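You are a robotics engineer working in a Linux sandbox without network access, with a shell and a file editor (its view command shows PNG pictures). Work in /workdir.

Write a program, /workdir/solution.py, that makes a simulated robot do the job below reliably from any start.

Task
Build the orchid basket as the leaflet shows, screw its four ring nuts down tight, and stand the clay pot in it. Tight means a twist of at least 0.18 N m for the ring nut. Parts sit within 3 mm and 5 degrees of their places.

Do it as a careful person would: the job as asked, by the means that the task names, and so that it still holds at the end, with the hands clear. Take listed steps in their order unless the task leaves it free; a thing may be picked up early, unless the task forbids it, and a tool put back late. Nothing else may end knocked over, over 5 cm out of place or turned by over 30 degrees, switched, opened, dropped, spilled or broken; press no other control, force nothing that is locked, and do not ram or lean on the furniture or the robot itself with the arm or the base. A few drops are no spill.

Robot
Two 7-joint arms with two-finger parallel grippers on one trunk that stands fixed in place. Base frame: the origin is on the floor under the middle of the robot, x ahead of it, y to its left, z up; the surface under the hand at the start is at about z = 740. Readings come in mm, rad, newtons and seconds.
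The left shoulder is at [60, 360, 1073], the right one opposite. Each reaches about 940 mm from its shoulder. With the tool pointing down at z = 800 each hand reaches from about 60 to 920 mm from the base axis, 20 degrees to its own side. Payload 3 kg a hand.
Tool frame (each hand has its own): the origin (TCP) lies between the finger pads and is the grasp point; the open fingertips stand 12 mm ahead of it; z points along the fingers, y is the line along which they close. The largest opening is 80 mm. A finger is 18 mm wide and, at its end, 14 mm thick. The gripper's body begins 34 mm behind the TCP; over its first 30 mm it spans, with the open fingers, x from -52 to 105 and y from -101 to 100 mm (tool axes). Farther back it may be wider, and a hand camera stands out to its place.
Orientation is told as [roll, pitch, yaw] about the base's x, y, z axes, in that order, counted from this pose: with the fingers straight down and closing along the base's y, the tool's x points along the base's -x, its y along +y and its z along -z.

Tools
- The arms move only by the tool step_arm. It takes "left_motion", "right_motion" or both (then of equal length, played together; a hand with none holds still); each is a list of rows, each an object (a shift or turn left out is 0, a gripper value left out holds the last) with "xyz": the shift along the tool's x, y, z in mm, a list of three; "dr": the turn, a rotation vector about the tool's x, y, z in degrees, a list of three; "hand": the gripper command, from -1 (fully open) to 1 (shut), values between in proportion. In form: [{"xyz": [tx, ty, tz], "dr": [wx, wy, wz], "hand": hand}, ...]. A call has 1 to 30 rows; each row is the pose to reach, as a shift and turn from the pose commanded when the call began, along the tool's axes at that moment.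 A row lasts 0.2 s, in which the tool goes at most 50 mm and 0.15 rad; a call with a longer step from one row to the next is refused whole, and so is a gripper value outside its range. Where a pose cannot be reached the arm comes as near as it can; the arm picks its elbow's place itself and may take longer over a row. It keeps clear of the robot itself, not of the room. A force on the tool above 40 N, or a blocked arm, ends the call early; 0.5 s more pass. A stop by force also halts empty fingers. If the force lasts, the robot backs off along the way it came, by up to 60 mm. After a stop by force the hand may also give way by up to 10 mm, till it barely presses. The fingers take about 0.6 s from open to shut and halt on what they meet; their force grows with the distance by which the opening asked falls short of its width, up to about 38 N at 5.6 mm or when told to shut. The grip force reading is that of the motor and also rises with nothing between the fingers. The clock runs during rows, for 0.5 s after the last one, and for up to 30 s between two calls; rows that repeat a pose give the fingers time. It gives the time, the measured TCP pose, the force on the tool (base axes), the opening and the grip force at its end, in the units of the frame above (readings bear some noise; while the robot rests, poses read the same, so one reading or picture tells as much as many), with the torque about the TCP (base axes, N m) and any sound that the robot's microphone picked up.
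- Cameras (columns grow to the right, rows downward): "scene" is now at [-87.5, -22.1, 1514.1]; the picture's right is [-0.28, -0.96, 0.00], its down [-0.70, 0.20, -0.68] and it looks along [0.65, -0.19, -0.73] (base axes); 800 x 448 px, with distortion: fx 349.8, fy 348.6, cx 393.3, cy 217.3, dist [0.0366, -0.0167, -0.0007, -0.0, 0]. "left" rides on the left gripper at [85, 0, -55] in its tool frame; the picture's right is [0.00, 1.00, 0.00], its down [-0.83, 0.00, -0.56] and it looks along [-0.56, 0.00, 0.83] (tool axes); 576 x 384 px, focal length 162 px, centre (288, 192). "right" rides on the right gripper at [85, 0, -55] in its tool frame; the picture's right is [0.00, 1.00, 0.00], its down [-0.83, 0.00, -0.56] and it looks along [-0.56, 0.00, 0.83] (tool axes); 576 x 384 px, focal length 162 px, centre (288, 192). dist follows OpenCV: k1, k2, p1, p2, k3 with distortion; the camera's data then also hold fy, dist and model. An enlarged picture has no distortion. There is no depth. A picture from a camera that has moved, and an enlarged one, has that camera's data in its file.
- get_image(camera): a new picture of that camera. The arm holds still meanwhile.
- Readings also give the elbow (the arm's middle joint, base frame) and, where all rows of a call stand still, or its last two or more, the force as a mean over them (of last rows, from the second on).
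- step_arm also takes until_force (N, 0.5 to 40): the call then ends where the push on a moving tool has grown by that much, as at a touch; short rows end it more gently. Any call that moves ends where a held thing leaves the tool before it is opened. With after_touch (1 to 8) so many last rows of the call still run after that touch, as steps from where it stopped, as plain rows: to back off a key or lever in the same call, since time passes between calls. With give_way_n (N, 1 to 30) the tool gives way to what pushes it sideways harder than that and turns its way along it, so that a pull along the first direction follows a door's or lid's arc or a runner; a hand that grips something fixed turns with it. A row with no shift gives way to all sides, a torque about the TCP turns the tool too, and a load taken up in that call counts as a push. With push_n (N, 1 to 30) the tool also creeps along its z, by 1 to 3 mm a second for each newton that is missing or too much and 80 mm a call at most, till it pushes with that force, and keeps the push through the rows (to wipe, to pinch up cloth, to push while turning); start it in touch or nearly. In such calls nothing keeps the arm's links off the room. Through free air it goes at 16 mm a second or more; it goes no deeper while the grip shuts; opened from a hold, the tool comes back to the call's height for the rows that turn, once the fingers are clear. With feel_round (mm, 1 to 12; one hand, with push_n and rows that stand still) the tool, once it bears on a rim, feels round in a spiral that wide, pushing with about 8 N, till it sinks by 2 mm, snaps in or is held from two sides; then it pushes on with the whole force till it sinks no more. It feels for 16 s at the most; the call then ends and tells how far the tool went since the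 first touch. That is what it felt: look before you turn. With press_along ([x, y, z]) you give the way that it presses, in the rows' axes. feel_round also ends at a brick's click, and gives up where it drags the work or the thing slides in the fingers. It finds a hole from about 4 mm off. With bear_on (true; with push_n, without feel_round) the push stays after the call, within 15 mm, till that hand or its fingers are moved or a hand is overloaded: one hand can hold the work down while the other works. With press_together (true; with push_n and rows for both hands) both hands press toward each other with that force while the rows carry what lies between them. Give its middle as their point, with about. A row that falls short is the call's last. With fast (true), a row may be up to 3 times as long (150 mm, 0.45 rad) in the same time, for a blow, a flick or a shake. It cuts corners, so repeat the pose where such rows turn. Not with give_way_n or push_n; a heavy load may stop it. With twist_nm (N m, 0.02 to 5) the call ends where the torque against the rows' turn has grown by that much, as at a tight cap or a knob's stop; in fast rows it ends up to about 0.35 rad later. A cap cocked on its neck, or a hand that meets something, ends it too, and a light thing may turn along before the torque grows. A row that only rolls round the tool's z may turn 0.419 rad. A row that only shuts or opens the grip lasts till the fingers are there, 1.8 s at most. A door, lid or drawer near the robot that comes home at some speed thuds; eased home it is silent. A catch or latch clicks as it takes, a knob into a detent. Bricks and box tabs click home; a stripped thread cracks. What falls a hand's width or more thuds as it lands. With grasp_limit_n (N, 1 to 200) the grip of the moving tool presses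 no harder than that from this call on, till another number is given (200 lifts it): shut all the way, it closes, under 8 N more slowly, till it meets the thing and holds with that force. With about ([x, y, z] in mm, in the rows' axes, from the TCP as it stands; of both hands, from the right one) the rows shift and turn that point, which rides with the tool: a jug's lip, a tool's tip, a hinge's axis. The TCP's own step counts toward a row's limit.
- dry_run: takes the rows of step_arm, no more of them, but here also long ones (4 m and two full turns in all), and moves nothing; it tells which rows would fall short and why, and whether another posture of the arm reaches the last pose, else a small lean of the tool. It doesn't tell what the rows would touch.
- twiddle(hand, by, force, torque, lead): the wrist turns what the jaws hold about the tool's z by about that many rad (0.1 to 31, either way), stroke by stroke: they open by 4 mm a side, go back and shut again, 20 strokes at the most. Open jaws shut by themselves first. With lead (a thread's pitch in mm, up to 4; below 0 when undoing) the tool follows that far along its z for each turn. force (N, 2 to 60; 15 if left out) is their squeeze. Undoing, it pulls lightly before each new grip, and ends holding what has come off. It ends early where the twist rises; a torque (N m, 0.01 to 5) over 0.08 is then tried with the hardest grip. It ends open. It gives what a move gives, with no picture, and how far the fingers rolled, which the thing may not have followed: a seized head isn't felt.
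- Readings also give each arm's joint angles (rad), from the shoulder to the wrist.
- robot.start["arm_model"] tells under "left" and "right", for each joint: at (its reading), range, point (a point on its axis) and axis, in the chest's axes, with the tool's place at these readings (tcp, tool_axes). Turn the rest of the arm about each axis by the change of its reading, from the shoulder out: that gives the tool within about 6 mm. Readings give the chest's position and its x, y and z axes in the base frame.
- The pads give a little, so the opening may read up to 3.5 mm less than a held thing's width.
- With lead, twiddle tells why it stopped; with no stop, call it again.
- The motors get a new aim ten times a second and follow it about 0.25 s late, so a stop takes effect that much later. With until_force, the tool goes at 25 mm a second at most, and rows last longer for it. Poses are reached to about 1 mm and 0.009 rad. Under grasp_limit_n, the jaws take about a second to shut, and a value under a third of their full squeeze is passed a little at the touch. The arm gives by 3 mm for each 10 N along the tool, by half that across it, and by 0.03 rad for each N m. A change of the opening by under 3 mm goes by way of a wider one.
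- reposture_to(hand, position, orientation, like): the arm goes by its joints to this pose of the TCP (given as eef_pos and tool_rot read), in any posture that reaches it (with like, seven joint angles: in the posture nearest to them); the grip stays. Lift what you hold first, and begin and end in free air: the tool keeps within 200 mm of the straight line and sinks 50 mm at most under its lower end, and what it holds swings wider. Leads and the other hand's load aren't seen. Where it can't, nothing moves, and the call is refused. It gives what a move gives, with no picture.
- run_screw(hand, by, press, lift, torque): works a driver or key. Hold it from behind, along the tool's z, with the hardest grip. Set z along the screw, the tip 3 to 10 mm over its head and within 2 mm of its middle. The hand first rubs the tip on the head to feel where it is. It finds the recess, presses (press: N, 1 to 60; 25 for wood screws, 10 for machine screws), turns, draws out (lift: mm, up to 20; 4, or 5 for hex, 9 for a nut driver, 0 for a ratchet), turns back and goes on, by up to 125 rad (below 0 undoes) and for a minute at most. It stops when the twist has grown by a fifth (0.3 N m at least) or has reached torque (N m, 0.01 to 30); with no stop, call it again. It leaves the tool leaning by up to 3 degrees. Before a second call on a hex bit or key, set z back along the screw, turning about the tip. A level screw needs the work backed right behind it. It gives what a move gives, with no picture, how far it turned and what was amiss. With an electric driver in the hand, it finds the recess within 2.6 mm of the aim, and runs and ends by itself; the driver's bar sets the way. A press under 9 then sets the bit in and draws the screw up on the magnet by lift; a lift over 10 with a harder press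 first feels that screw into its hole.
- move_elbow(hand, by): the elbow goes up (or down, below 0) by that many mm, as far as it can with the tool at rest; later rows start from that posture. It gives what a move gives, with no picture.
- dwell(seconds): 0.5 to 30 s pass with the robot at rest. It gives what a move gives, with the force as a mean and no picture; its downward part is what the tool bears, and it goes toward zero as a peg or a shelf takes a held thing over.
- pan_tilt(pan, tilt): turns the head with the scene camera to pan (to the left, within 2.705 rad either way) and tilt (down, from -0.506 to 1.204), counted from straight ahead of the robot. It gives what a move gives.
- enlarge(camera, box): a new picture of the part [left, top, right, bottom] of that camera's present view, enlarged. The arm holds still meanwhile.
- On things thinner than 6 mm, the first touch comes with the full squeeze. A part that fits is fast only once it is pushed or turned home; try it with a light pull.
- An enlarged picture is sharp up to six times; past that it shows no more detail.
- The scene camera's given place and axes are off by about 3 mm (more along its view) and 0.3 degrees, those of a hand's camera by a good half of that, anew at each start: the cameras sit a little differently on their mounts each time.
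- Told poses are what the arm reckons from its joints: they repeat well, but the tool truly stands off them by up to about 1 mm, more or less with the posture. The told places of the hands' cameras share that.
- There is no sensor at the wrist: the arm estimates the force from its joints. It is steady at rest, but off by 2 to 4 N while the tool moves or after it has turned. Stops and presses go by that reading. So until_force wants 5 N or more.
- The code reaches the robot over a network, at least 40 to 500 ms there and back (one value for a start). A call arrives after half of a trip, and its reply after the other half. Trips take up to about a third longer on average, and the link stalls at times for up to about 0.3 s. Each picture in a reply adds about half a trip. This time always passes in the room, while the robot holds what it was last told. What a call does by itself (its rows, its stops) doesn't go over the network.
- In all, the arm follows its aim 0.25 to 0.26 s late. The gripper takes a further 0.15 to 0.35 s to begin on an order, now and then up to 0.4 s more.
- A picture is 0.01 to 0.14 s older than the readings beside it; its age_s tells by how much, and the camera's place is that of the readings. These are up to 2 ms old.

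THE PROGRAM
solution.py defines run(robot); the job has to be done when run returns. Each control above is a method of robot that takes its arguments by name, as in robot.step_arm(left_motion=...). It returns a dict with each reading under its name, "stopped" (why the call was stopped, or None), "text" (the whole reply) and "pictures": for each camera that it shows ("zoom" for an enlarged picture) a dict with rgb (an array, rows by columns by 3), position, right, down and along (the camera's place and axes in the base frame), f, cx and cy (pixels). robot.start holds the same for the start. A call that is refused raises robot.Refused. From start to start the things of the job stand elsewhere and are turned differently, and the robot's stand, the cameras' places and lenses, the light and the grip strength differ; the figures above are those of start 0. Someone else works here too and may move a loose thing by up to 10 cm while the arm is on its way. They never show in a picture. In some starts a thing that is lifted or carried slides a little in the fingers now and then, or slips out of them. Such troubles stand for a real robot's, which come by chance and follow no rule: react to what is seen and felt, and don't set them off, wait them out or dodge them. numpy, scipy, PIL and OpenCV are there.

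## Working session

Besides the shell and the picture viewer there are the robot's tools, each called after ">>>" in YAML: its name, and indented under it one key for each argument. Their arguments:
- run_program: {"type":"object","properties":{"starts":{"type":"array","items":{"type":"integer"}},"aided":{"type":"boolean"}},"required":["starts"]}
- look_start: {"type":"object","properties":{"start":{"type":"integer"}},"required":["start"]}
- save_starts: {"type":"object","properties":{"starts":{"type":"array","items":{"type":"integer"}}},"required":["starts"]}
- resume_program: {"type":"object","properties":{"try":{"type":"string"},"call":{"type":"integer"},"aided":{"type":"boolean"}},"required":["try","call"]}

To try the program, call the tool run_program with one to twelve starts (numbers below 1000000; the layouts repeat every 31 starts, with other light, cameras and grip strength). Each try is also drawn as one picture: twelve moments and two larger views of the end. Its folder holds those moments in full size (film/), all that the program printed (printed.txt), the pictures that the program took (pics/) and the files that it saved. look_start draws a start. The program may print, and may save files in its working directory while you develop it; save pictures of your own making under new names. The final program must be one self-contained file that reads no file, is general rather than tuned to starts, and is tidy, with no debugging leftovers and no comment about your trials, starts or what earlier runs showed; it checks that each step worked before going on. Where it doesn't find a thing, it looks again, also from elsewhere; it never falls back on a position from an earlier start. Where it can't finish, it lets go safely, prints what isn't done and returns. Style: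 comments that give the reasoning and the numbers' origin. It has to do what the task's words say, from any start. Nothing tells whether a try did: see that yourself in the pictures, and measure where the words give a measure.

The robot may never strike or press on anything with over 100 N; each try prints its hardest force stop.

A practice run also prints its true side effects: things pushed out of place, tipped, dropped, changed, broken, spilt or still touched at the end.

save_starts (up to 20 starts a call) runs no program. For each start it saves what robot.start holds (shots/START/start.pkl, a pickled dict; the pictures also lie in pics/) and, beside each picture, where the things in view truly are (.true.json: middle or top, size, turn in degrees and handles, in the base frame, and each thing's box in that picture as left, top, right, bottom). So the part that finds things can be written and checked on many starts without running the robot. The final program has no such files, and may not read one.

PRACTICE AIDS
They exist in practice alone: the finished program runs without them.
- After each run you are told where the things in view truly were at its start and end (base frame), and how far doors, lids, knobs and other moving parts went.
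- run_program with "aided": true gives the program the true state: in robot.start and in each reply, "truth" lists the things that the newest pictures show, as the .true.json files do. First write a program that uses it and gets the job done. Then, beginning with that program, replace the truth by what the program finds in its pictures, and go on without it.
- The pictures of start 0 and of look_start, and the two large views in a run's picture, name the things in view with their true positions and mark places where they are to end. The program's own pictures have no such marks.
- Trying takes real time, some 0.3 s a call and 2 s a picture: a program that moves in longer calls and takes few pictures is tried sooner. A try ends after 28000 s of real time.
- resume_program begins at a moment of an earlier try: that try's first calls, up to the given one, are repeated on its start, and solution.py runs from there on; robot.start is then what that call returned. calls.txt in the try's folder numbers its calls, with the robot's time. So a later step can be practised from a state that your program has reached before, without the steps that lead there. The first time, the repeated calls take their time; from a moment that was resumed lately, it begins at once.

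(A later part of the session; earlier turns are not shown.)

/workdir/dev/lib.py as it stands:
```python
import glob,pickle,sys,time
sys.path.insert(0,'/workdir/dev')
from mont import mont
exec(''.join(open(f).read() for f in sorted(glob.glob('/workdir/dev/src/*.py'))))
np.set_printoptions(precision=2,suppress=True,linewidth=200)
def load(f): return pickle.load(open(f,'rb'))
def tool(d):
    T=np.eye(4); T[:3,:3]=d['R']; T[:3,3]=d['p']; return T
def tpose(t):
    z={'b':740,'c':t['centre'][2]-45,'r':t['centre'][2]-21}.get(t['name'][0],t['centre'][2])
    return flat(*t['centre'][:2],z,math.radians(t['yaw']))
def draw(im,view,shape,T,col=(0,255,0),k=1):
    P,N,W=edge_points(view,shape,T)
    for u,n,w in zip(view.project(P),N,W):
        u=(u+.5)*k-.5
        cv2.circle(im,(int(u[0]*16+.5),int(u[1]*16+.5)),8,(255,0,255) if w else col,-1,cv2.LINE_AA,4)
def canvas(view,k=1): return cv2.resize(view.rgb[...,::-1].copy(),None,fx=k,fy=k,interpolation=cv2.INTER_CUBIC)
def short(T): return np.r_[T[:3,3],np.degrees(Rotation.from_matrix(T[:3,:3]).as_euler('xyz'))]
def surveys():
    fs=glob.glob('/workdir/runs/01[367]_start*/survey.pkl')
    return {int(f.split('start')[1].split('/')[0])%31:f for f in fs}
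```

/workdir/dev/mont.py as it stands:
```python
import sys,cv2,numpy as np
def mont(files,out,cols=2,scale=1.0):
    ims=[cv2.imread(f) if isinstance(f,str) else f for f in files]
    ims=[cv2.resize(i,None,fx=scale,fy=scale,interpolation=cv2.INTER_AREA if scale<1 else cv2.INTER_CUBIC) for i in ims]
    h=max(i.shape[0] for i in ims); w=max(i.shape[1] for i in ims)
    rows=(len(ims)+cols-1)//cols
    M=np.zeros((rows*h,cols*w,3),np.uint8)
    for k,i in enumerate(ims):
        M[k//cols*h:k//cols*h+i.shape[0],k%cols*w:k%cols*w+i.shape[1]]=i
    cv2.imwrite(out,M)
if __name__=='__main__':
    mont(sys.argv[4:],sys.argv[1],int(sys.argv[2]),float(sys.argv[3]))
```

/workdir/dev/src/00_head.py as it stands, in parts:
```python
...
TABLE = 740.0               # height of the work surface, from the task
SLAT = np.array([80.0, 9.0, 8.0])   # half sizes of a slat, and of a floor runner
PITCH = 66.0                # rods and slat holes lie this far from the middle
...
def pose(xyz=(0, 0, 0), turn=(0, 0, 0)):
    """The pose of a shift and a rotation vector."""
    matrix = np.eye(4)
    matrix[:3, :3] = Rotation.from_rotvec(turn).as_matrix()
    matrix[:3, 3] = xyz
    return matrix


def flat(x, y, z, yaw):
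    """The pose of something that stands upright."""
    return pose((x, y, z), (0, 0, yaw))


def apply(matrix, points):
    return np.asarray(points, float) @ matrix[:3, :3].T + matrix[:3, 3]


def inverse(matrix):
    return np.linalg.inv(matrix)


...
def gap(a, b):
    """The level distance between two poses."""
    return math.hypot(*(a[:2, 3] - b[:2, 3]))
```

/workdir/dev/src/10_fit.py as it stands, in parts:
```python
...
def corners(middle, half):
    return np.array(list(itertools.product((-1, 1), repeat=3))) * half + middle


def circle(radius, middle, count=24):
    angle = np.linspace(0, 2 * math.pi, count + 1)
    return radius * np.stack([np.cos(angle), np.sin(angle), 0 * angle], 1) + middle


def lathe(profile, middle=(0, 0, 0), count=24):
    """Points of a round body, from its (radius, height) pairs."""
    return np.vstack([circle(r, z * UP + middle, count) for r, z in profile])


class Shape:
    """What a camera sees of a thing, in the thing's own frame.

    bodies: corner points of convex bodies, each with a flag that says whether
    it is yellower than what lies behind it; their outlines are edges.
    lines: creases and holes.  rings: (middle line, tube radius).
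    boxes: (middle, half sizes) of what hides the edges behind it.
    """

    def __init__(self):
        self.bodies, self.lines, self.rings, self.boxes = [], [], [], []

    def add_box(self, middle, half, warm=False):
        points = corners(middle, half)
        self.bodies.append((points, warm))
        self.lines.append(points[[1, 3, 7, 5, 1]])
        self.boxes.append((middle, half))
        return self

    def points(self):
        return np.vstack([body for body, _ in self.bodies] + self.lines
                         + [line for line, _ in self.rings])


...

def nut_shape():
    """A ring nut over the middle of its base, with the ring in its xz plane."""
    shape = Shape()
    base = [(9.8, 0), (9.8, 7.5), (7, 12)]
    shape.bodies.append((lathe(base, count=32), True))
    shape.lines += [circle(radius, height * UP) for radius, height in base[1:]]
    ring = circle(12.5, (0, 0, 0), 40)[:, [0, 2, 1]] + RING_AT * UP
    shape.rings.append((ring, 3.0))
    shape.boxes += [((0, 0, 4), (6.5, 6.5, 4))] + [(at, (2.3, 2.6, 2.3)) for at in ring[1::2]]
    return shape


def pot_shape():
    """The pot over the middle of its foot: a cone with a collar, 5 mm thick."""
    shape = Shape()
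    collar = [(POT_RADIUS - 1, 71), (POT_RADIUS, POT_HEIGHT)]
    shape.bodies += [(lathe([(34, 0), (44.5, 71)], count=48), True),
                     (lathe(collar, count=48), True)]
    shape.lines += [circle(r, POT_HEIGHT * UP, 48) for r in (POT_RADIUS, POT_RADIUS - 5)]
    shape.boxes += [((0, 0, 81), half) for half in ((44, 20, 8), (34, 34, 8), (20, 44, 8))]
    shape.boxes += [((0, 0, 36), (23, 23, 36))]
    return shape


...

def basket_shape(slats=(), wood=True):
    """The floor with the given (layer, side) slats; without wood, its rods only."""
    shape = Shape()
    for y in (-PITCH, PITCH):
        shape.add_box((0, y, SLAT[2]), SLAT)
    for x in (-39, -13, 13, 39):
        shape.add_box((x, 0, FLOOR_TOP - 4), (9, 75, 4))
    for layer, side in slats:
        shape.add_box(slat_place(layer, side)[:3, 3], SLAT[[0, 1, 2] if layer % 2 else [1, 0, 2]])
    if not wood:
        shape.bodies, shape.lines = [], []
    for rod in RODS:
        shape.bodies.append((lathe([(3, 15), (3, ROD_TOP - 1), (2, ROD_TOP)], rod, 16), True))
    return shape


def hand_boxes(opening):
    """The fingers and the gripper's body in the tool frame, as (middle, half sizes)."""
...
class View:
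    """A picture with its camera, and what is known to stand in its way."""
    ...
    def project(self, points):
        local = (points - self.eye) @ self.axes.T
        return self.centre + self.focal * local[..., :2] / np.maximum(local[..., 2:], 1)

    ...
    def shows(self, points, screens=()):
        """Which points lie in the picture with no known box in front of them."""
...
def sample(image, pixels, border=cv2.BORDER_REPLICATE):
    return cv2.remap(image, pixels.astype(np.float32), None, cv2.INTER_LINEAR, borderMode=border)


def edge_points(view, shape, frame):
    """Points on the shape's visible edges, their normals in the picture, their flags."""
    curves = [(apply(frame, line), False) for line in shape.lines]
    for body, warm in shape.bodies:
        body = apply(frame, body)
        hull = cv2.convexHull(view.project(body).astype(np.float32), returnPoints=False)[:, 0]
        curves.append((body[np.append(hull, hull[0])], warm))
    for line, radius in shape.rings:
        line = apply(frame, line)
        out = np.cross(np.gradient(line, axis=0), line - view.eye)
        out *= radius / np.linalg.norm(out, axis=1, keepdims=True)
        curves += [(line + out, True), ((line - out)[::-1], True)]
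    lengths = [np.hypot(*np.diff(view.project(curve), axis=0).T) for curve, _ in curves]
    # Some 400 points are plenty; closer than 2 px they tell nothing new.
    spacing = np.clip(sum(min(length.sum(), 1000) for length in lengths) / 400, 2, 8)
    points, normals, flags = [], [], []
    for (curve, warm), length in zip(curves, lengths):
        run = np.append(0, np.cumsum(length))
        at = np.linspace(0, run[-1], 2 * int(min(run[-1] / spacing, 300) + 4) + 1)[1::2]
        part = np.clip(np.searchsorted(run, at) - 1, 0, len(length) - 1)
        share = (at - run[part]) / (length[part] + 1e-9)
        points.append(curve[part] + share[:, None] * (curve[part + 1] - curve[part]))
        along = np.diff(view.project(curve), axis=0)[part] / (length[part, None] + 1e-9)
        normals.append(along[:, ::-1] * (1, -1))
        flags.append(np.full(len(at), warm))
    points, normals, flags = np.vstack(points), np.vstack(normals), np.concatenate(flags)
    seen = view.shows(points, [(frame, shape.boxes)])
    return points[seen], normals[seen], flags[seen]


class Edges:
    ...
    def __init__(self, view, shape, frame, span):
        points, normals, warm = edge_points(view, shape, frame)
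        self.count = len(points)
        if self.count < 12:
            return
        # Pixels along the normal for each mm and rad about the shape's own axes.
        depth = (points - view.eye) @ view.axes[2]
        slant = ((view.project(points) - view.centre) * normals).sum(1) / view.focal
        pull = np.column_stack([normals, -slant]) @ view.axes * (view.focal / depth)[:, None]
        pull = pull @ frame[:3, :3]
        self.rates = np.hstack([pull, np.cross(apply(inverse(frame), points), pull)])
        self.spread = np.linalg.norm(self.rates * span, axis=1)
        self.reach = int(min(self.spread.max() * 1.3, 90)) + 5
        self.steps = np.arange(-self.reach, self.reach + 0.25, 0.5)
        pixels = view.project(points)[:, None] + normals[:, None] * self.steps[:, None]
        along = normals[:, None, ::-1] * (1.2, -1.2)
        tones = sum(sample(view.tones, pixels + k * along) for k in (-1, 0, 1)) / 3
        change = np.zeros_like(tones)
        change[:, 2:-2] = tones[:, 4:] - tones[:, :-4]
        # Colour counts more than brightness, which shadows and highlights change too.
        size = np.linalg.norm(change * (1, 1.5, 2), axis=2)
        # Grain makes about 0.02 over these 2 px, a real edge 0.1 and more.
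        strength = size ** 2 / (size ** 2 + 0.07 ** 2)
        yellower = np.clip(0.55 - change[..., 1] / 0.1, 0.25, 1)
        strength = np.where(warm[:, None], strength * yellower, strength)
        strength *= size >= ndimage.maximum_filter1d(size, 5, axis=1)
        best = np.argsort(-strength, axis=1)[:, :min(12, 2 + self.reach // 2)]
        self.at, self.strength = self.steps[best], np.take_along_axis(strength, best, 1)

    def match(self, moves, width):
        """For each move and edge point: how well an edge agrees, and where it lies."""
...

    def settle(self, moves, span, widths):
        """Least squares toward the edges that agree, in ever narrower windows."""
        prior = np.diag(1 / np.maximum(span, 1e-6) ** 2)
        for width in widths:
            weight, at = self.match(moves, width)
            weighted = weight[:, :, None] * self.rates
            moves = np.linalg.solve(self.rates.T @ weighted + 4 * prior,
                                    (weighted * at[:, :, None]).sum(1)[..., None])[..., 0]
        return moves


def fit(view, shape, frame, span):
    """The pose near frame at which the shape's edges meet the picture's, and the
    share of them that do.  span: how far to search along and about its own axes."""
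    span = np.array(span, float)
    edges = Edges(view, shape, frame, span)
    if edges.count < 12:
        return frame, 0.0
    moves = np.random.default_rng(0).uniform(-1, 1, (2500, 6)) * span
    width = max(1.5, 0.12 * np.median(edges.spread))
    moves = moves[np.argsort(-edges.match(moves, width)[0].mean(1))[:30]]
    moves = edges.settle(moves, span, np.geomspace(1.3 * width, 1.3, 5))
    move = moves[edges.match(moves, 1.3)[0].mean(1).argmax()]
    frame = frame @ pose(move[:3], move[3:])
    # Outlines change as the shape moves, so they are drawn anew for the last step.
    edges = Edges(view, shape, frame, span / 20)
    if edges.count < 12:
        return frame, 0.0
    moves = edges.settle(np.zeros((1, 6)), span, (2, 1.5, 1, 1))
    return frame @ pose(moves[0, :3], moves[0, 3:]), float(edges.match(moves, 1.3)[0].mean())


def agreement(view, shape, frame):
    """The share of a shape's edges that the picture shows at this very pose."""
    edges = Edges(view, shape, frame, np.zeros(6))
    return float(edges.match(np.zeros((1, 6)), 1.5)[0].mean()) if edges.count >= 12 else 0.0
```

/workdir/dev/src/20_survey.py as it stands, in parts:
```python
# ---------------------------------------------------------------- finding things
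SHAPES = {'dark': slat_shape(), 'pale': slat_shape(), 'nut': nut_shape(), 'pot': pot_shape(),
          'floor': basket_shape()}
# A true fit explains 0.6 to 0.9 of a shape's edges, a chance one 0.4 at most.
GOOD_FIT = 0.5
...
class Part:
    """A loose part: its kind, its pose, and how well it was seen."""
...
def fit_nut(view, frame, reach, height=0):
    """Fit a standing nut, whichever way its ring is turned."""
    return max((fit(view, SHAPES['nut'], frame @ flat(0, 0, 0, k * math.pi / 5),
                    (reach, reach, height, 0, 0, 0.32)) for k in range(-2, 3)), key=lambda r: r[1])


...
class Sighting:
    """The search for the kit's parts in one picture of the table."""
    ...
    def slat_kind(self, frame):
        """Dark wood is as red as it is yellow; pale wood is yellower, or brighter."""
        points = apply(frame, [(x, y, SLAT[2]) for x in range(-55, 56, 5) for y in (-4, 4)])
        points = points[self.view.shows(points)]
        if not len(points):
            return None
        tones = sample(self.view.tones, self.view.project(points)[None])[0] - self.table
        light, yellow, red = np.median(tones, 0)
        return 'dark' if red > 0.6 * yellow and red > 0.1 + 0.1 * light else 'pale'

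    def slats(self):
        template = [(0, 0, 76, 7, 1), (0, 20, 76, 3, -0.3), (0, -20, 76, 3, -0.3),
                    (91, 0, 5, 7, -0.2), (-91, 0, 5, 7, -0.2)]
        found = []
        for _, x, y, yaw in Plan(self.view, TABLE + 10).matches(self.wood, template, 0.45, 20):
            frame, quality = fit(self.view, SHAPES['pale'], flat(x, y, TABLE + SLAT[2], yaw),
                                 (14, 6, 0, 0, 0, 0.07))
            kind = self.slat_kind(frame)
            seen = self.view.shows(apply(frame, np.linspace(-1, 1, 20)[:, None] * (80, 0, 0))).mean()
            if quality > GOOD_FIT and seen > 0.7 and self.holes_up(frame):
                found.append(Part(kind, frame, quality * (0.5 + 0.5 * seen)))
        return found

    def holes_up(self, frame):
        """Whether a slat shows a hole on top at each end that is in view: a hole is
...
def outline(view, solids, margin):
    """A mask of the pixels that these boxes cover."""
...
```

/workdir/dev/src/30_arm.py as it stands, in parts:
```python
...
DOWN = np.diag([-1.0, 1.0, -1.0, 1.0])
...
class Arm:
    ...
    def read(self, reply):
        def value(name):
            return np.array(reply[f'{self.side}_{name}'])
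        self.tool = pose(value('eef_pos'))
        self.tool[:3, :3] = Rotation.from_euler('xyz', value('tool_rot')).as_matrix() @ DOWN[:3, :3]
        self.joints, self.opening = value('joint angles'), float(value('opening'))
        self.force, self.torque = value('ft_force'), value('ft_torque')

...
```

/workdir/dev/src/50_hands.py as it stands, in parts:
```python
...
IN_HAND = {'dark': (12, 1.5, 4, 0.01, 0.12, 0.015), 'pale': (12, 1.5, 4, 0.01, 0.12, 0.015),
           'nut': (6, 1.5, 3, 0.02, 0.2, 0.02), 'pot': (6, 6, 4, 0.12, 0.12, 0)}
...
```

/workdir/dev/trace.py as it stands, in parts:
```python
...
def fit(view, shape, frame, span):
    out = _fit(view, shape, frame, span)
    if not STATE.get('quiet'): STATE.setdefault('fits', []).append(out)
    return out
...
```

```bash
cd /workdir/dev && cat >> lib.py <<'E'
def pv(run,n,err=None):
    """view, tool, truth of a picture logged by the Spy"""
    d=load(glob.glob(f'/workdir/runs/{run:03d}_*/p{n}.pkl')[0] if isinstance(run,int) else f'{run}/p{n}.pkl'); pic=d['pic']; pic['rgb']=cv2.imdecode(d['png'],1)
    T=pose(d['pos']); T[:3,:3]=Rotation.from_euler('xyz',d['rot']).as_matrix()@DOWN[:3,:3]
    v=View(pic,[(T,hand_boxes(d['opening']))])
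    if err is not None: v.eye-=T[:3,:3]@np.array(err)
    return v,T,d['truth']
def tnear(tr,word,xy): return min((t for t in tr if word in t['name']),key=lambda t:math.hypot(t['centre'][0]-xy[0],t['centre'][1]-xy[1]))
E
cat > d2.py <<'E'
from lib import *
ims=[]
for n in (77,85):
    v,T,tr=pv(22,n)
    s=tnear(tr,'dark',T[:2,3]); b=tnear(tr,'basket',T[:2,3]); print(s,b, v.rgb.shape, v.focal)
    im=canvas(v,1); draw(im,v,SHAPES['pale'],tpose(s)); draw(im,v,basket_shape(),tpose(b),(0,255,255)); ims.append(im)
    for sp in [(12,1.5,4,.01,.12,.015),(4,4,4,0,0,.015),(4,4,0,0,0,.015)]:
        f,q=fit(v,SHAPES['pale'],tpose(s),sp); print(n,(inverse(T)@f)[:3,3]-(inverse(T)@tpose(s))[:3,3],short(f)[3:],q)
    for sp in [(6,6,5,0,0,.05),(6,6,0,0,0,.05),(6,6,5,.02,.02,.05)]:
        f,q=fit(v,basket_shape(),tpose(b),sp); print(n,'b',(inverse(T)@f)[:3,3]-(inverse(T)@tpose(b))[:3,3],short(f)[3:],q)
cv2.imwrite('/workdir/v/a.png',np.vstack(ims))
E
python d2.py
```

```text
{'name': 'dark slat', 'centre': [447.0, -15.0, 888.0], 'size': [160.0, 18.0, 16.0], 'yaw': -10.0, 'tilt': 1, 'foot_top_z': [879.0, 896.0]} {'name': 'basket floor', 'centre': [444.0, -15.0, 792.0], 'size': [160.0, 150.0, 105.0], 'yaw': -99.0, 'tilt': 0, 'foot_top_z': [740.0, 845.0]} (384, 576, 3) 248.9
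77 [ 4.5  -2.29  4.65] [ -0.06  -2.29 -11.08] 0.46430281033794657
77 [-2.1  -3.66  1.19] [ 0.    0.   -9.87] 0.6792680824768316
77 [-1.98 -3.54  0.  ] [ 0.    0.   -9.97] 0.6658766476532709
77 b [ 0.38 -2.95 -2.19] [  0.    -0.   -99.07] 0.598426117449259
77 b [ 0.2  -2.87  0.01] [  0.    -0.   -99.06] 0.5566490073128955
77 b [ 0.36 -2.98 -2.14] [  0.29  -0.08 -99.1 ] 0.6060473117720151
{'name': 'dark slat', 'centre': [453.0, 51.0, 764.0], 'size': [160.0, 18.0, 16.0], 'yaw': -9.0, 'tilt': 0, 'foot_top_z': [756.0, 772.0]} {'name': 'basket floor', 'centre': [443.0, -14.0, 792.0], 'size': [160.0, 150.0, 105.0], 'yaw': -99.0, 'tilt': 0, 'foot_top_z': [740.0, 845.0]} (384, 576, 3) 275.3
85 [-0.69 -1.38  4.74] [-0.95 -2.85 -9.68] 0.8315145416995592
85 [-0.49 -1.52  4.28] [-0.   -0.   -8.72] 0.7971881202445754
85 [-0.38 -3.04  0.01] [-0.  -0.  -8.7] 0.7770578103764805
85 b [ 0.32 -3.42 -2.2 ] [  0.    0.  -98.6] 0.7474940011172024
85 b [ 0.11 -3.44 -0.  ] [  0.    -0.   -98.56] 0.6904971523348093
85 b [ 0.21 -3.37 -2.15] [  0.07   0.15 -98.58] 0.7434117537147706
```

View /workdir/v/a.png

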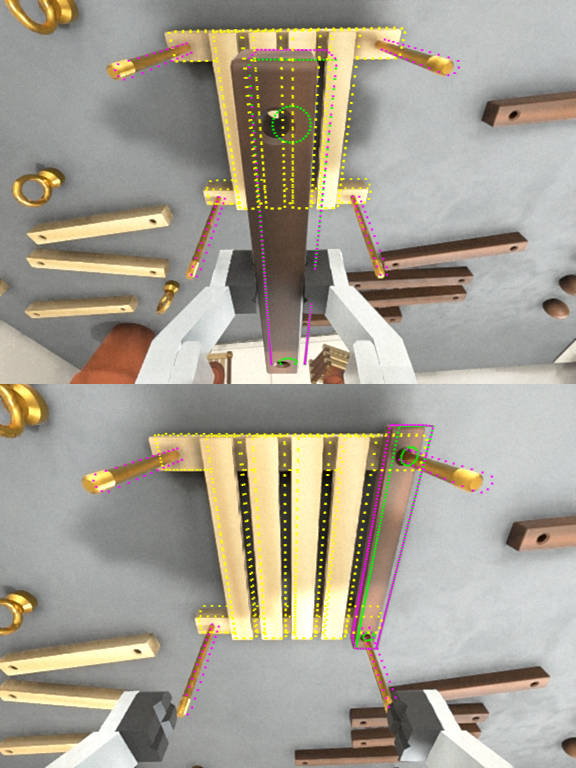

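```bash
cd /workdir && sed -n 166,196p runs/022_start30/calls.log | cut -c1-260; cd dev; cat > d2.py <<'E'
from lib import *
ims=[]
for n in (174,181,188):
    v,T,tr=pv(22,n,[ 0.9, -2.9, -2.2])
    s=tnear(tr,'dark',T[:2,3]) ; print([t for t in tr if t['centre'][2]>800 and 'slat' in t['name']], short(T))
    ims.append(canvas(v,1))
cv2.imwrite('/workdir/v/a.png',np.hstack(ims))
E
python d2.py
```

```text
166 385.0 step l 11  [631.7 157.3 890.3] [  0.3   0.2 -86.7] o 80.1 F [-1.9  1.   1.1] Tz -0.15  
167 enlarge l [160, 68, 412, 236]
168 387.3 step l 1  [631.2 157.2 875.1] [  0.2   0.2 -86.5] o 26.7 F [-1.2  0.4  0.1] Tz -0.16  
169 388.4 step l 1  [630.8 157.4 875.3] [  0.1  -0.1 -86.8] o 26.7 F [-1.6 -0.3  0.3] Tz -0.19  
170 393.9 step l 3 {'un': 8.0} [631.  157.6 756. ] [  0.1  -0.1 -86.8] o 26.7 F [-0.7 -0.4  0.1] Tz 0.13  
171 395.3 step l 1  [630.9 157.7 755.9] [  0.1  -0.1 -86.8] o 17.3 F [-1.  -0.6  0.3] Tz 0.12  
172 396.8 step l 3  [630.3 157.9 890.8] [  0.1  -0.1 -86.8] o 17.3 F [ 0.6  0.8 -1.2] Tz 0.06  
173 399.6 step l 10  [443.5 -12.1 896.4] [ 0.1  0.  -8.8] o 17.3 F [ 2.9 -1.5 -1. ] Tz 0.23  
174 enlarge l [97, 76, 472, 326]
175 401.6 step l 2  [445.8  53.5 889.7] [-0.3 -0.9 -7.9] o 17.3 F [ 2.9 -1.3 -0.4] Tz 0.19  
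176 402.6 step l 1  [445.7  53.  872.1] [-0.3 -0.9 -7.9] o 17.3 F [ 2.1 -1.5 -1.3] Tz 0.22  
177 403.6 step l 1  [445.8  53.2 872.3] [-0.3 -0.9 -7.9] o 17.3 F [ 2.2 -1.3 -1.3] Tz 0.22  
178 405.2 step l 3 {'un': 8.0} [445.9  53.2 860.6] [-0.3 -1.1 -7.9] o 17.3 F [0.  0.2 0.5] Tz 0.05 stopped in row 1 (left hand): the force on the tool changed by as much as was asked; the commanded pose now lies on the row's line, as far along as th 
179 406.9 step l 1  [446.1  52.5 894.9] [-0.3 -1.  -7.9] o 17.3 F [ 0.7  1.5 -0.3] Tz -0.06  
180 408.9 step l 2  [443.1 -13.7 894.3] [-0.3 -1.  -7.9] o 17.3 F [ 0.3  0.8 -0.7] Tz -0.06  
181 enlarge l [103, 73, 472, 319]
182 411.1 step l 2  [433.3  55.8 889.4] [ 0.1 -2.2 -8. ] o 17.3 F [-0.3  1.1 -0.3] Tz -0.14  
183 412.1 step l 1  [433.5  54.7 870.9] [-0.1 -2.3 -8. ] o 17.3 F [-0.7  0.4 -0.4] Tz -0.01  
184 413.1 step l 1  [433.3  55.1 872.1] [-0.1 -2.3 -8. ] o 17.3 F [ 0.2  0.3 -0.1] Tz -0.04  
185 414.8 step l 3 {'un': 8.0} [433.7  54.8 860.6] [-0.1 -2.5 -7.9] o 17.3 F [-0.1 -0.2  1.5] Tz 0.07 stopped in row 1 (left hand): the force on the tool changed by as much as was asked; the commanded pose now lies on the row's line, as far along as th 
186 415.8 step l 1  [433.3  55.1 894.8] [-0.1 -2.3 -7.9] o 17.3 F [-0.1 -0.2 -0.3] Tz -0.05  
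187 417.1 step l 2  [442.8 -13.6 894.8] [-0.1 -2.4 -7.9] o 17.3 F [ 1.3  0.1 -0.8] Tz -0.09  
188 enlarge l [98, 69, 476, 321]
189 418.9 step l 1  [442.7 -13.2 894.7] [-0.1 -2.4 -7.9] o 17.3 F [ 0.9 -0.4 -0.9] Tz -0.09  
190 422.2 step l 10  [605.1 173.8 889.2] [ -0.1  -4.1 -85.6] o 17.3 F [-2.6  1.1 -0.7] Tz -0.07  
191 428.2 step l 3 {'un': 8.0} [605.2 173.6 758.9] [ -0.1  -4.1 -86.1] o 17.3 F [-1.  -0.3  2.5] Tz 0.04  
192 429.7 step l 1  [605.2 173.7 759. ] [ -0.1  -4.1 -86.1] o 27.4 F [-0.8 -0.2  2.6] Tz 0.02  
193 431.1 step l 3  [605.3 173.1 889.6] [ -0.1  -4.1 -86.1] o 27.4 F [ 1.  -1.2  0.6] Tz -0.12  
194 434.1 step l 11  [ 378.7  449.8 1048.8] [-0.4 -0.3  0.4] o 80.1 F [ 2.6 -1.8  1. ] Tz 0.13  
195 435.9 step r 5  [ 575.6 -305.  1072.2] [-0.1 17.5  0. ] o 79.6 F [-0.5  1.6  1.7] Tz 0.07  
196 enlarge r [132, 27, 444, 235]
[{'name': 'dark slat', 'centre': [447.0, -13.0, 888.0], 'size': [160.0, 18.0, 16.0], 'yaw': -9.0, 'tilt': 0, 'foot_top_z': [880.0, 896.0]}] [443.5  -12.1  896.4  179.89   0.   171.18]
[{'name': 'dark slat', 'centre': [446.0, -14.0, 886.0], 'size': [160.0, 18.0, 16.0], 'yaw': -8.0, 'tilt': 0, 'foot_top_z': [878.0, 895.0]}] [ 443.1   -13.7   894.3  -179.71    0.97  172.09]
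[{'name': 'dark slat', 'centre': [446.0, -14.0, 887.0], 'size': [160.0, 18.0, 16.0], 'yaw': -8.0, 'tilt': 0, 'foot_top_z': [879.0, 895.0]}] [ 442.8   -13.6   894.8  -179.89    2.41  172.09]
```

View /workdir/v/a.png

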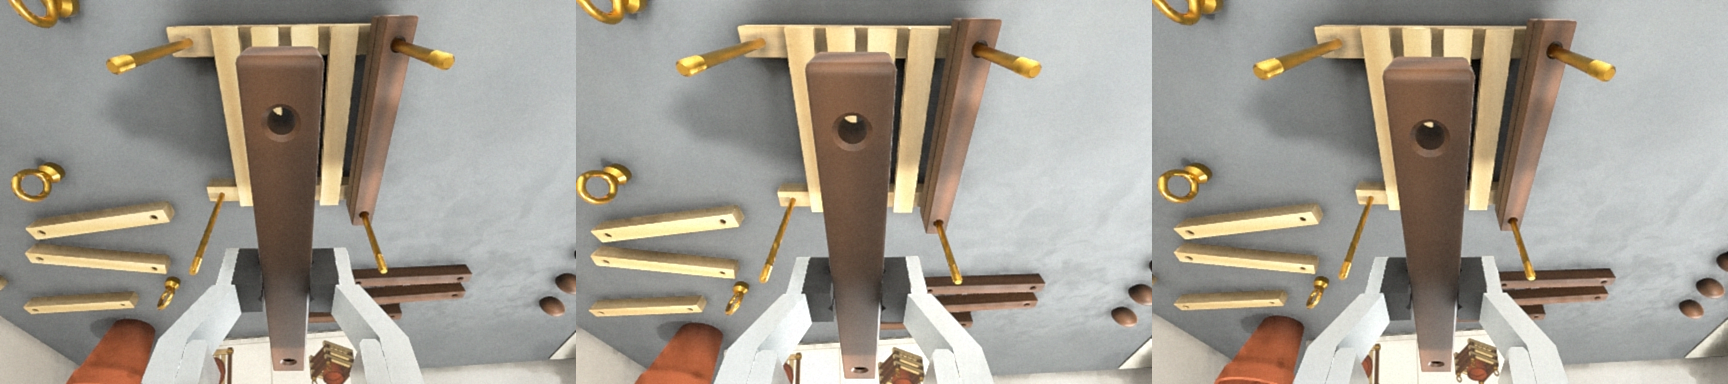

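```bash
cd /workdir/dev; cat > d2.py <<'E'
from lib import *
ims=[]
for n in (174,77):
    v,T,tr=pv(22,n,[ 0.9, -2.9, -2.2])
    s=tpose(tnear([t for t in tr if t['centre'][2]>800],'dark',T[:2,3]))
    s=T@pose((-3.2,-0.4,7.7))@inverse(DOWN)@flat(0,0,0,math.pi)
    # rectify the top face
    for z in (8,):
        X,Y=np.meshgrid(np.arange(-90,90,.125),np.arange(-14,14,.125))
        P=apply(s,np.stack([X,Y,0*X+z],-1).reshape(-1,3)).reshape(*X.shape,3)
        im=sample(v.rgb[...,::-1].copy(),v.project(P))
        im=np.clip((im/255.)**.6*255,0,255).astype(np.uint8)
        for x in range(-90,90,2): im[:6 if x%10 else 14,int((x+90)*8)]=(0,0,255)
        for y in range(-14,14,1): im[int((y+14)*8),:6 if y%3 else 14]=(0,0,255); im[int((y+14)*8),-6 if y%3 else -14:]=(0,0,255)
        ims.append(im)
cv2.imwrite('/workdir/v/a.png',np.vstack(ims))
E
python d2.py
```

```text
(no output)
```

View /workdir/v/a.png

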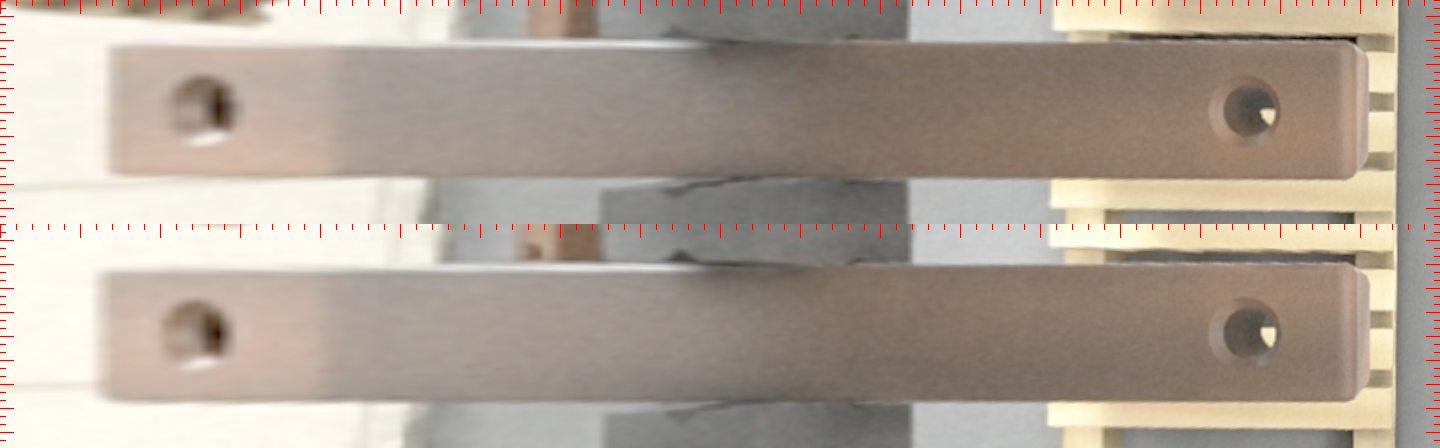

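```bash
cd /workdir/dev && cp -r src src_bak1 && python - <<'E'
s=open('src/10_fit.py').read()
old=s[s.index("class Shape:"):s.index("def nut_shape")]
new='''# How the tones (brightness, yellow, red) change on the way out over an outline.
ANY, WARM, SHADED = (0, 0, 0), (0, -1, 0), (1, 0, 0)
BEVEL = 1.5     # of the wooden parts' edges


class Shape:
    """What a camera sees of a thing, in the thing's own frame.

    bodies: (corner points, tones) of convex bodies, whose outlines are edges.
    lines: rims that are seen from all sides.  rings: (middle line, tube radius).
    creases: (ends, normal of the face beneath), edges only while that face is seen.
    boxes: (middle, half sizes) of what hides the edges behind it.
    """

    def __init__(self):
        self.bodies, self.lines, self.rings, self.creases, self.boxes = [], [], [], [], []

    def add_wood(self, middle, half, tones=ANY):
        self.bodies.append((np.vstack([corners(middle, half - BEVEL * (1 - axis))
                                       for axis in np.eye(3)]), tones))
        top = corners(middle, np.subtract(half, BEVEL / 2))
        self.creases += [(top[[1, 3]], (-1, 0, 0)), (top[[5, 7]], (1, 0, 0)),
                         (top[[1, 5]], (0, -1, 0)), (top[[3, 7]], (0, 1, 0))]
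        self.boxes.append((middle, np.subtract(half, BEVEL * 2 / 3)))
        return self

    def points(self):
        return np.vstack([body for body, _ in self.bodies] + [line for line, _ in self.rings])


def slat_shape(tones):
    """A slat about its middle; its holes of 6.8 mm are chamfered to 9."""
    shape = Shape().add_wood((0, 0, 0), SLAT, tones)
    for x in (-PITCH, PITCH):
        shape.lines.append(circle(4.5, (x, 0, SLAT[2])))
        shape.bodies.append((circle(3.4, (x, 0, SLAT[2] - 1.1)), SHADED))
    return shape


'''
s=s.replace(old,new)
s=s.replace("lathe(base, count=32), True)","lathe(base, count=32), WARM)").replace("count=48), True)","count=48), WARM)").replace("rod, 16), True)","rod, 16), WARM)")
s=s.replace("shape.add_box(","shape.add_wood(")
s=s.replace('''def basket_shape(slats=(), wood=True):
    """The floor with the given (layer, side) slats; without wood, its rods only."""''','''def basket_shape(slats=()):
    """The floor with the given (layer, side) slats."""''').replace('''    if not wood:
        shape.bodies, shape.lines = [], []
''','')
s=s.replace('''their normals in the picture, their flags."""
    curves = [(apply(frame, line), False) for line in shape.lines]
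    for body, warm in shape.bodies:''','''their normals in the picture, their tones."""
    curves = [(apply(frame, line), ANY) for line in shape.lines]
    eye = apply(inverse(frame), view.eye)
    curves += [(apply(frame, ends), ANY) for ends, normal in shape.creases
               if (eye - ends[0]) @ normal > 0.15 * np.linalg.norm(eye - ends.mean(0))]
    for body, tones in shape.bodies:''').replace("hull[0])], warm))","hull[0])], tones))").replace("[(line + out, True), ((line - out)[::-1], True)]","[(line + out, WARM), ((line - out)[::-1], WARM)]")
s=s.replace("points, normals, flags = [], [], []\n    for (curve, warm), length","points, normals, signs = [], [], []\n    for (curve, tones), length").replace("flags.append(np.full(len(at), warm))","signs.append(np.tile(tones, (len(at), 1)))").replace("points, normals, flags = np.vstack(points), np.vstack(normals), np.concatenate(flags)","points, normals, signs = np.vstack(points), np.vstack(normals), np.vstack(signs)").replace("normals[seen], flags[seen]","normals[seen], signs[seen]")
s=s.replace("points, normals, warm = edge_points","points, normals, signs = edge_points")
s=s.replace('''        yellower = np.clip(0.55 - change[..., 1] / 0.1, 0.25, 1)
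        strength = np.where(warm[:, None], strength * yellower, strength)
''','''        expected = np.clip(0.55 + (change * signs[:, None]).sum(2) / 0.1, 0.25, 1)
        strength = np.where(signs.any(1)[:, None], strength * expected, strength)
''')
s=s.replace('''        self.reach = int(min''','''        # Long edges leave a shape free to slide along them, so the few points that hold
        # it that way count more: half of the weight goes by leverage.
        moved = self.rates * span
        leverage = (moved @ np.linalg.inv(moved.T @ moved + np.eye(6)) * moved).sum(1) + 1e-9
        self.weights = (leverage / leverage.sum() + 1 / self.count) / 2
        self.reach = int(min''')
s=s.replace('''    def settle(self, moves, span''','''    def score(self, moves, width):
        return self.match(moves, width)[0] @ self.weights

    def settle(self, moves, span''')
s=s.replace("np.argsort(-edges.match(moves, width)[0].mean(1))","np.argsort(-edges.score(moves, width))").replace("moves[edges.match(moves, 1.3)[0].mean(1).argmax()]","moves[edges.score(moves, 1.3).argmax()]").replace("float(edges.match(moves, 1.3)[0].mean())","float(edges.score(moves, 1.3)[0])")
s=s[:s.index("def agreement")]
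open('src/10_fit.py','w').write(s)
s=open('src/20_survey.py').read()
s=s.replace("""SHAPES = {'dark': slat_shape(), 'pale': slat_shape(), 'nut': nut_shape(), 'pot': pot_shape(),
          'floor': basket_shape()}
""","""SHAPES = {'dark': slat_shape(WARM), 'pale': slat_shape(WARM), 'nut': nut_shape(),
          'pot': pot_shape(), 'floor': basket_shape()}
SLAT_OVER_WOOD = slat_shape(ANY)
""")
open('src/20_survey.py','w').write(s)
s=open('lib.py').read()
s=s.replace("(255,0,255) if w else col","(255,0,255) if w.any() else col")
open('lib.py','w').write(s)
E
grep -n "agreement\|wood=" src/*.py; cat t5.py; cat > d2.py <<'E'
from lib import *
ims=[]
for n in (77,127,174,181,188,232):
    v,T,tr=pv(22,n,[ 0.9, -2.9, -2.2])
    s=tpose(tnear([t for t in tr if t['centre'][2]>800],'dark',T[:2,3]))
    H=T@pose((-4,0,7.5))@inverse(DOWN)@flat(0,0,0,math.pi)
    for sc in ((1,1,1,1,1,1),(3,1,2,1,3,1)):
        f,q=fit(v,SLAT_OVER_WOOD,H,np.multiply(IN_HAND['dark'],sc)); print(n,short(inverse(T)@f@DOWN),(f-s)[:3,3],round(q,2))
    im=canvas(v); draw(im,v,SLAT_OVER_WOOD,f); ims.append(im)
v,T,tr=pv(22,85,[ 0.9, -2.9, -2.2]); s=tpose(tnear(tr,'dark',T[:2,3]))
for sp in ((2, 2, 8, 0, 0.08, 0.01),(.5,.5,8,0,.08,0)):
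    f,q=fit(v,SLAT_OVER_WOOD,s,sp); print(short(f),q)
for n in (53,55,58,60):
    v,T,tr=pv(22,n); s=tpose(tnear(tr,'basket',T[:2,3])); f,q=fit(v,basket_shape(),s,(12,12,5,0,0,.09)); print(n,(f-s)[:3,3],q)
im=canvas(v); draw(im,v,basket_shape(),f)
cv2.imwrite('/workdir/v/a.png',np.hstack([ims[3],im]))
E
python d2.py
```

```text
from lib import *
import multiprocessing as mp
cv2.setNumThreads(1)
S=surveys()
def one(l):
    D=load(S[l]); V=[View(d['pic']) for d in D]; sc=Scene(); t0=time.time(); sc.survey(V); dt=time.time()-t0
    T=[]
    for d in D:
        for t in d['truth']:
            if not any(t['centre']==o['centre'] for o in T): T.append(t)
    msg=[]; used=set(); errs=[]; qs=[]
    for t in T:
        F=tpose(t); k={'d':'dark','p':'pale','r':'nut','c':'pot','b':'b'}[t['name'][0]]
        if k=='b':
            e=(gap(F,sc.basket),abs(math.degrees(wrap(yaw_of(F)-yaw_of(sc.basket),math.pi)))) if sc.basket is not None else (999,0)
            if e[0]>6 or e[1]>2: msg.append(('basket',np.round(e)))
            continue
        c=[p for p in sc.parts if p.kind==k and gap(p.frame,F)<10]
        if not c: msg.append(('miss',k,t['centre'][:2])); continue
        p=c[0]; used.add(id(p)); a=abs(math.degrees(wrap(yaw_of(F)-yaw_of(p.frame),math.pi)))*(k!='pot'); errs.append(gap(p.frame,F)); qs.append(p.quality)
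        if a>(20 if k=='nut' else 3): msg.append(('yaw',k,round(a)))
    msg+=[('extra',p.kind,short(p.frame)[:2].round().tolist(),round(p.quality,2)) for p in sc.parts if id(p) not in used]
    pickle.dump((sc.__dict__|{'parts':[(p.kind,p.frame) for p in sc.parts]}),open(f'/workdir/v/sc{l}.pkl','wb'))
    return f'{l} {dt:.0f}s err {max(errs):.0f} q {min(qs):.2f} wall {sc.wall:.0f} front {sc.front:.0f} leaf {len(sc.leaflets)} str {len(sc.strangers)} {msg}'
if __name__=='__main__':
    L=[int(a) for a in sys.argv[1:]] or range(31)
    with mp.Pool(2) as P:
        for r in P.imap(one,L): print(r)
77 [  -3.71   -0.04    8.1     0.39   -0.07 -179.9 ] [ 0.3  -0.49 -0.52] 0.76
77 [  -3.71   -0.07    8.1     0.45   -0.08 -179.87] [ 0.29 -0.51 -0.53] 0.76
127 [  -3.32   -0.12    7.58    0.33   -0.06 -179.94] [ 0.17  0.52 -0.37] 0.77
127 [  -3.3    -0.1     7.56    0.43   -0.07 -179.94] [ 0.15  0.54 -0.35] 0.77
174 [ -3.81  -0.12   8.38   0.49  -0.15 179.98] [0.24 0.21 0.02] 0.75
174 [ -3.8   -0.11   8.35   0.5   -0.17 179.98] [0.24 0.22 0.05] 0.75
181 [ -3.58  -0.02   8.34   0.14  -0.98 179.88] [ 0.78 -0.27  0.02] 0.74
181 [ -3.56  -0.     8.29   0.17  -1.   179.89] [ 0.76 -0.25  0.07] 0.73
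188 [ -3.19   0.38   8.05   0.49  -1.92 179.96] [ 0.34  0.28 -0.11] 0.69
188 [ -3.19   0.38   8.1    0.44  -1.94 179.96] [ 0.35  0.27 -0.16] 0.69
232 [  -3.39    0.65    7.84    0.35    0.13 -179.91] [ 0.34 -0.23 -0.24] 0.76
232 [  -3.36    0.64    7.81    0.31    0.1  -179.91] [ 0.3  -0.24 -0.22] 0.77
[454.24  50.01 764.09   0.     0.29  -8.49] 0.8361103665333882
[454.3   50.43 762.8   -0.    -0.99  -9.  ] 0.8220849939811548
53 [1.18 2.88 2.48] 0.7296936364720739
55 [-0.29 -3.06  3.02] 0.7186467622968572
58 [1.77 1.7  0.04] 0.7433213874060253
60 [-1.75 -0.95 -0.46] 0.7473866162668787
```

```bash
cd /workdir/dev && export OMP_NUM_THREADS=1 OPENBLAS_NUM_THREADS=1 && time python t5.py
```

```text
0 6s err 5 q 0.69 wall -628 front 285 leaf 3 str 15 []
1 5s err 3 q 0.71 wall -531 front 331 leaf 3 str 13 [('yaw', 'nut', 82)]
2 5s err 3 q 0.65 wall -528 front 285 leaf 3 str 15 []
3 5s err 3 q 0.52 wall -528 front 283 leaf 3 str 14 []
4 5s err 5 q 0.71 wall -523 front 283 leaf 3 str 13 []
5 5s err 2 q 0.69 wall -530 front 284 leaf 3 str 15 []
6 5s err 3 q 0.51 wall -532 front 284 leaf 3 str 15 []
7 5s err 3 q 0.70 wall -530 front 283 leaf 3 str 13 []
8 5s err 3 q 0.68 wall -528 front 285 leaf 3 str 14 []
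9 5s err 2 q 0.63 wall -580 front 283 leaf 3 str 17 []
10 6s err 6 q 0.70 wall -585 front 284 leaf 4 str 17 []
11 5s err 3 q 0.66 wall -528 front 283 leaf 3 str 15 []
12 5s err 5 q 0.68 wall -578 front 284 leaf 3 str 16 []
13 5s err 2 q 0.72 wall -629 front 285 leaf 3 str 18 []
14 5s err 3 q 0.64 wall -529 front 282 leaf 3 str 14 []
15 5s err 8 q 0.67 wall -524 front 283 leaf 3 str 15 []
16 5s err 5 q 0.63 wall -531 front 284 leaf 3 str 15 []
17 5s err 4 q 0.68 wall -529 front 283 leaf 4 str 15 []
18 5s err 2 q 0.74 wall -530 front 281 leaf 3 str 16 []
19 5s err 4 q 0.73 wall -526 front 283 leaf 3 str 15 []
20 6s err 3 q 0.53 wall -531 front 284 leaf 3 str 15 []
21 6s err 3 q 0.55 wall -529 front 284 leaf 3 str 13 []
22 5s err 2 q 0.73 wall -527 front 282 leaf 3 str 15 []
23 5s err 2 q 0.67 wall -529 front 283 leaf 3 str 16 []
24 6s err 2 q 0.76 wall -531 front 329 leaf 3 str 13 [('yaw', 'nut', 32)]
25 5s err 4 q 0.66 wall -529 front 282 leaf 3 str 15 []
26 6s err 4 q 0.50 wall -583 front 283 leaf 3 str 17 []
27 6s err 5 q 0.68 wall -533 front 285 leaf 3 str 15 []
28 6s err 4 q 0.63 wall -582 front 332 leaf 3 str 14 []
29 5s err 7 q 0.64 wall -575 front 284 leaf 3 str 17 []
30 6s err 3 q 0.62 wall -528 front 283 leaf 3 str 14 [('miss', 'pale', [518.0, -235.0])]
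real	1m24.216s
user	2m38.194s
sys	0m2.531s
```

```bash
cd /workdir/dev && cat > d3.py <<'E'
from lib import *
S=surveys(); l=int(sys.argv[1]); xy=(float(sys.argv[2]),float(sys.argv[3])); word=sys.argv[4]
D=load(S[l]); ims=[]
for d in D:
    v=View(d['pic']); t=tnear([t for e in D for t in e['truth']],word,xy); F=tpose(t); sg=Sighting(v)
    if not v.shows(F[None,:3,3])[0]: continue
    if word=='nut': f,q=fit_nut(v,F,8); sh=SHAPES['nut']
    else: sh=SHAPES['pale']; f,q=fit(v,sh,F,(14,6,0,0,0,.07)); print(sg.holes_up(f),sg.slat_kind(f),[(p.kind,short(p.frame)[[0,1,5]],round(p.quality,2)) for p in sg.slats() if gap(p.frame,F)<60])
    print(short(F),short(f),q)
    u=v.project(F[:3,3]).astype(int); im=canvas(v,3); draw(im,v,sh,f,k=3); im=cv2.copyMakeBorder(im,300,300,300,300,0); ims.append(im[u[1]*3+150:u[1]*3+450,u[0]*3+50:u[0]*3+550])
cv2.imwrite('/workdir/v/a.png',np.hstack(ims))
E
python d3.py 1 0 0 nut >/dev/null; python d3.py 30 518 -235 pale
```

```text
True pale []
[ 518. -235.  748.    0.    0.   91.] [ 519.19 -235.42  748.     -0.      0.     90.26] 0.3944535255179319
```

View /workdir/v/a.png

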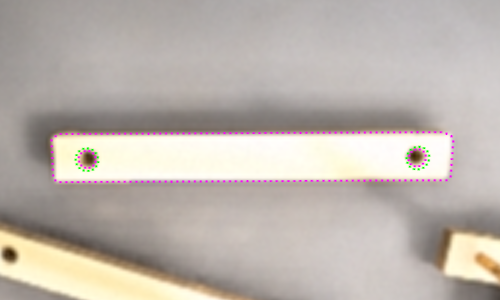

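```bash
cd /workdir/dev && export OMP_NUM_THREADS=1 OPENBLAS_NUM_THREADS=1 && python - <<'E'
s=open('src/10_fit.py').read()
s=s.replace("ANY, WARM, SHADED = (0, 0, 0), (0, -1, 0), (1, 0, 0)","ANY, WARM, PALE, SHADED = (0, 0, 0), (0, -1, 0), (-0.7, -1, 0), (1, 0, 0)")
open('src/10_fit.py','w').write(s)
s=open('src/20_survey.py').read()
s=s.replace("'pale': slat_shape(WARM)","'pale': slat_shape(PALE)")
s=s.replace("""            frame, quality = fit(self.view, SHAPES['pale'], flat(x, y, TABLE + SLAT[2], yaw),
                                 (14, 6, 0, 0, 0, 0.07))
            kind = self.slat_kind(frame)
""","""            frame = flat(x, y, TABLE + SLAT[2], yaw)
            frame, quality = fit(self.view, SHAPES[self.slat_kind(frame)], frame, (14, 6, 0, 0, 0, 0.07))
""").replace("found.append(Part(kind, frame, quality * (0.5 + 0.5 * seen)))","found.append(Part(self.slat_kind(frame), frame, quality * (0.5 + 0.5 * seen)))")
s=s.replace("""        points = points[self.view.shows(points)]
        if not len(points):
            return None
        tones = sample(self.view.tones, self.view.project(points)[None])[0] - self.table
""","""        seen = self.view.shows(points)
        points = points[seen] if seen.any() else points
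        tones = sample(self.view.tones, self.view.project(points)[None])[0] - self.table
""")
open('src/20_survey.py','w').write(s)
E
python t5.py | awk '{printf "%s:%s/%s ", $1,$4,$6; if ($NF!="[]") print $0}'; python - <<'E'
import sys; sys.path.insert(0,'/workdir/dev')
from lib import *
for l in (1,24):
    D=load(surveys()[l]); sc=load(f'/workdir/v/sc{l}.pkl'); T=[t for d in D for t in d['truth']]
    for k,f in sc['parts']:
        if k=='nut': t=tnear(T,'nut',f[:2,3]); print(l,short(f)[[0,1,5]],t['centre'],t['yaw'])
E
```

```text
0:5/0.69 1:3/0.71 1 5s err 3 q 0.71 wall -531 front 331 leaf 3 str 13 [('yaw', 'nut', 82)]
2:3/0.65 3:3/0.71 4:5/0.71 5:2/0.69 6:3/0.63 7:3/0.70 8:3/0.73 9:2/0.63 10:6/0.70 11:3/0.66 12:5/0.68 13:2/0.72 14:3/0.64 15:8/0.69 16:5/0.69 17:4/0.69 18:2/0.76 19:4/0.73 20:3/0.71 21:3/0.74 22:2/0.73 23:2/0.67 24:2/0.76 24 6s err 2 q 0.76 wall -531 front 329 leaf 3 str 13 [('yaw', 'nut', 32)]
25:4/0.66 26:4/0.68 27:5/0.68 28:4/0.63 29:7/0.64 30:3/0.72 1 [ 572.34 -192.58   43.09] [575.0, -192.0, 761.0] -39.0
1 [ 452.31 -256.57 -104.25] [453.0, -256.0, 761.0] 79.0
1 [ 547.62 -109.32   43.66] [548.0, -108.0, 761.0] 44.0
1 [508.48  12.77 -60.88] [509.0, 12.0, 761.0] -57.0
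24 [733.86  62.24 -72.99] [732.0, 62.0, 761.0] 139.0
24 [629.16 -79.68  26.89] [629.0, -79.0, 761.0] 27.0
24 [ 768.74 -221.85   43.18] [769.0, -222.0, 761.0] 34.0
24 [600.82  -0.25  58.32] [603.0, -1.0, 761.0] -123.0
```

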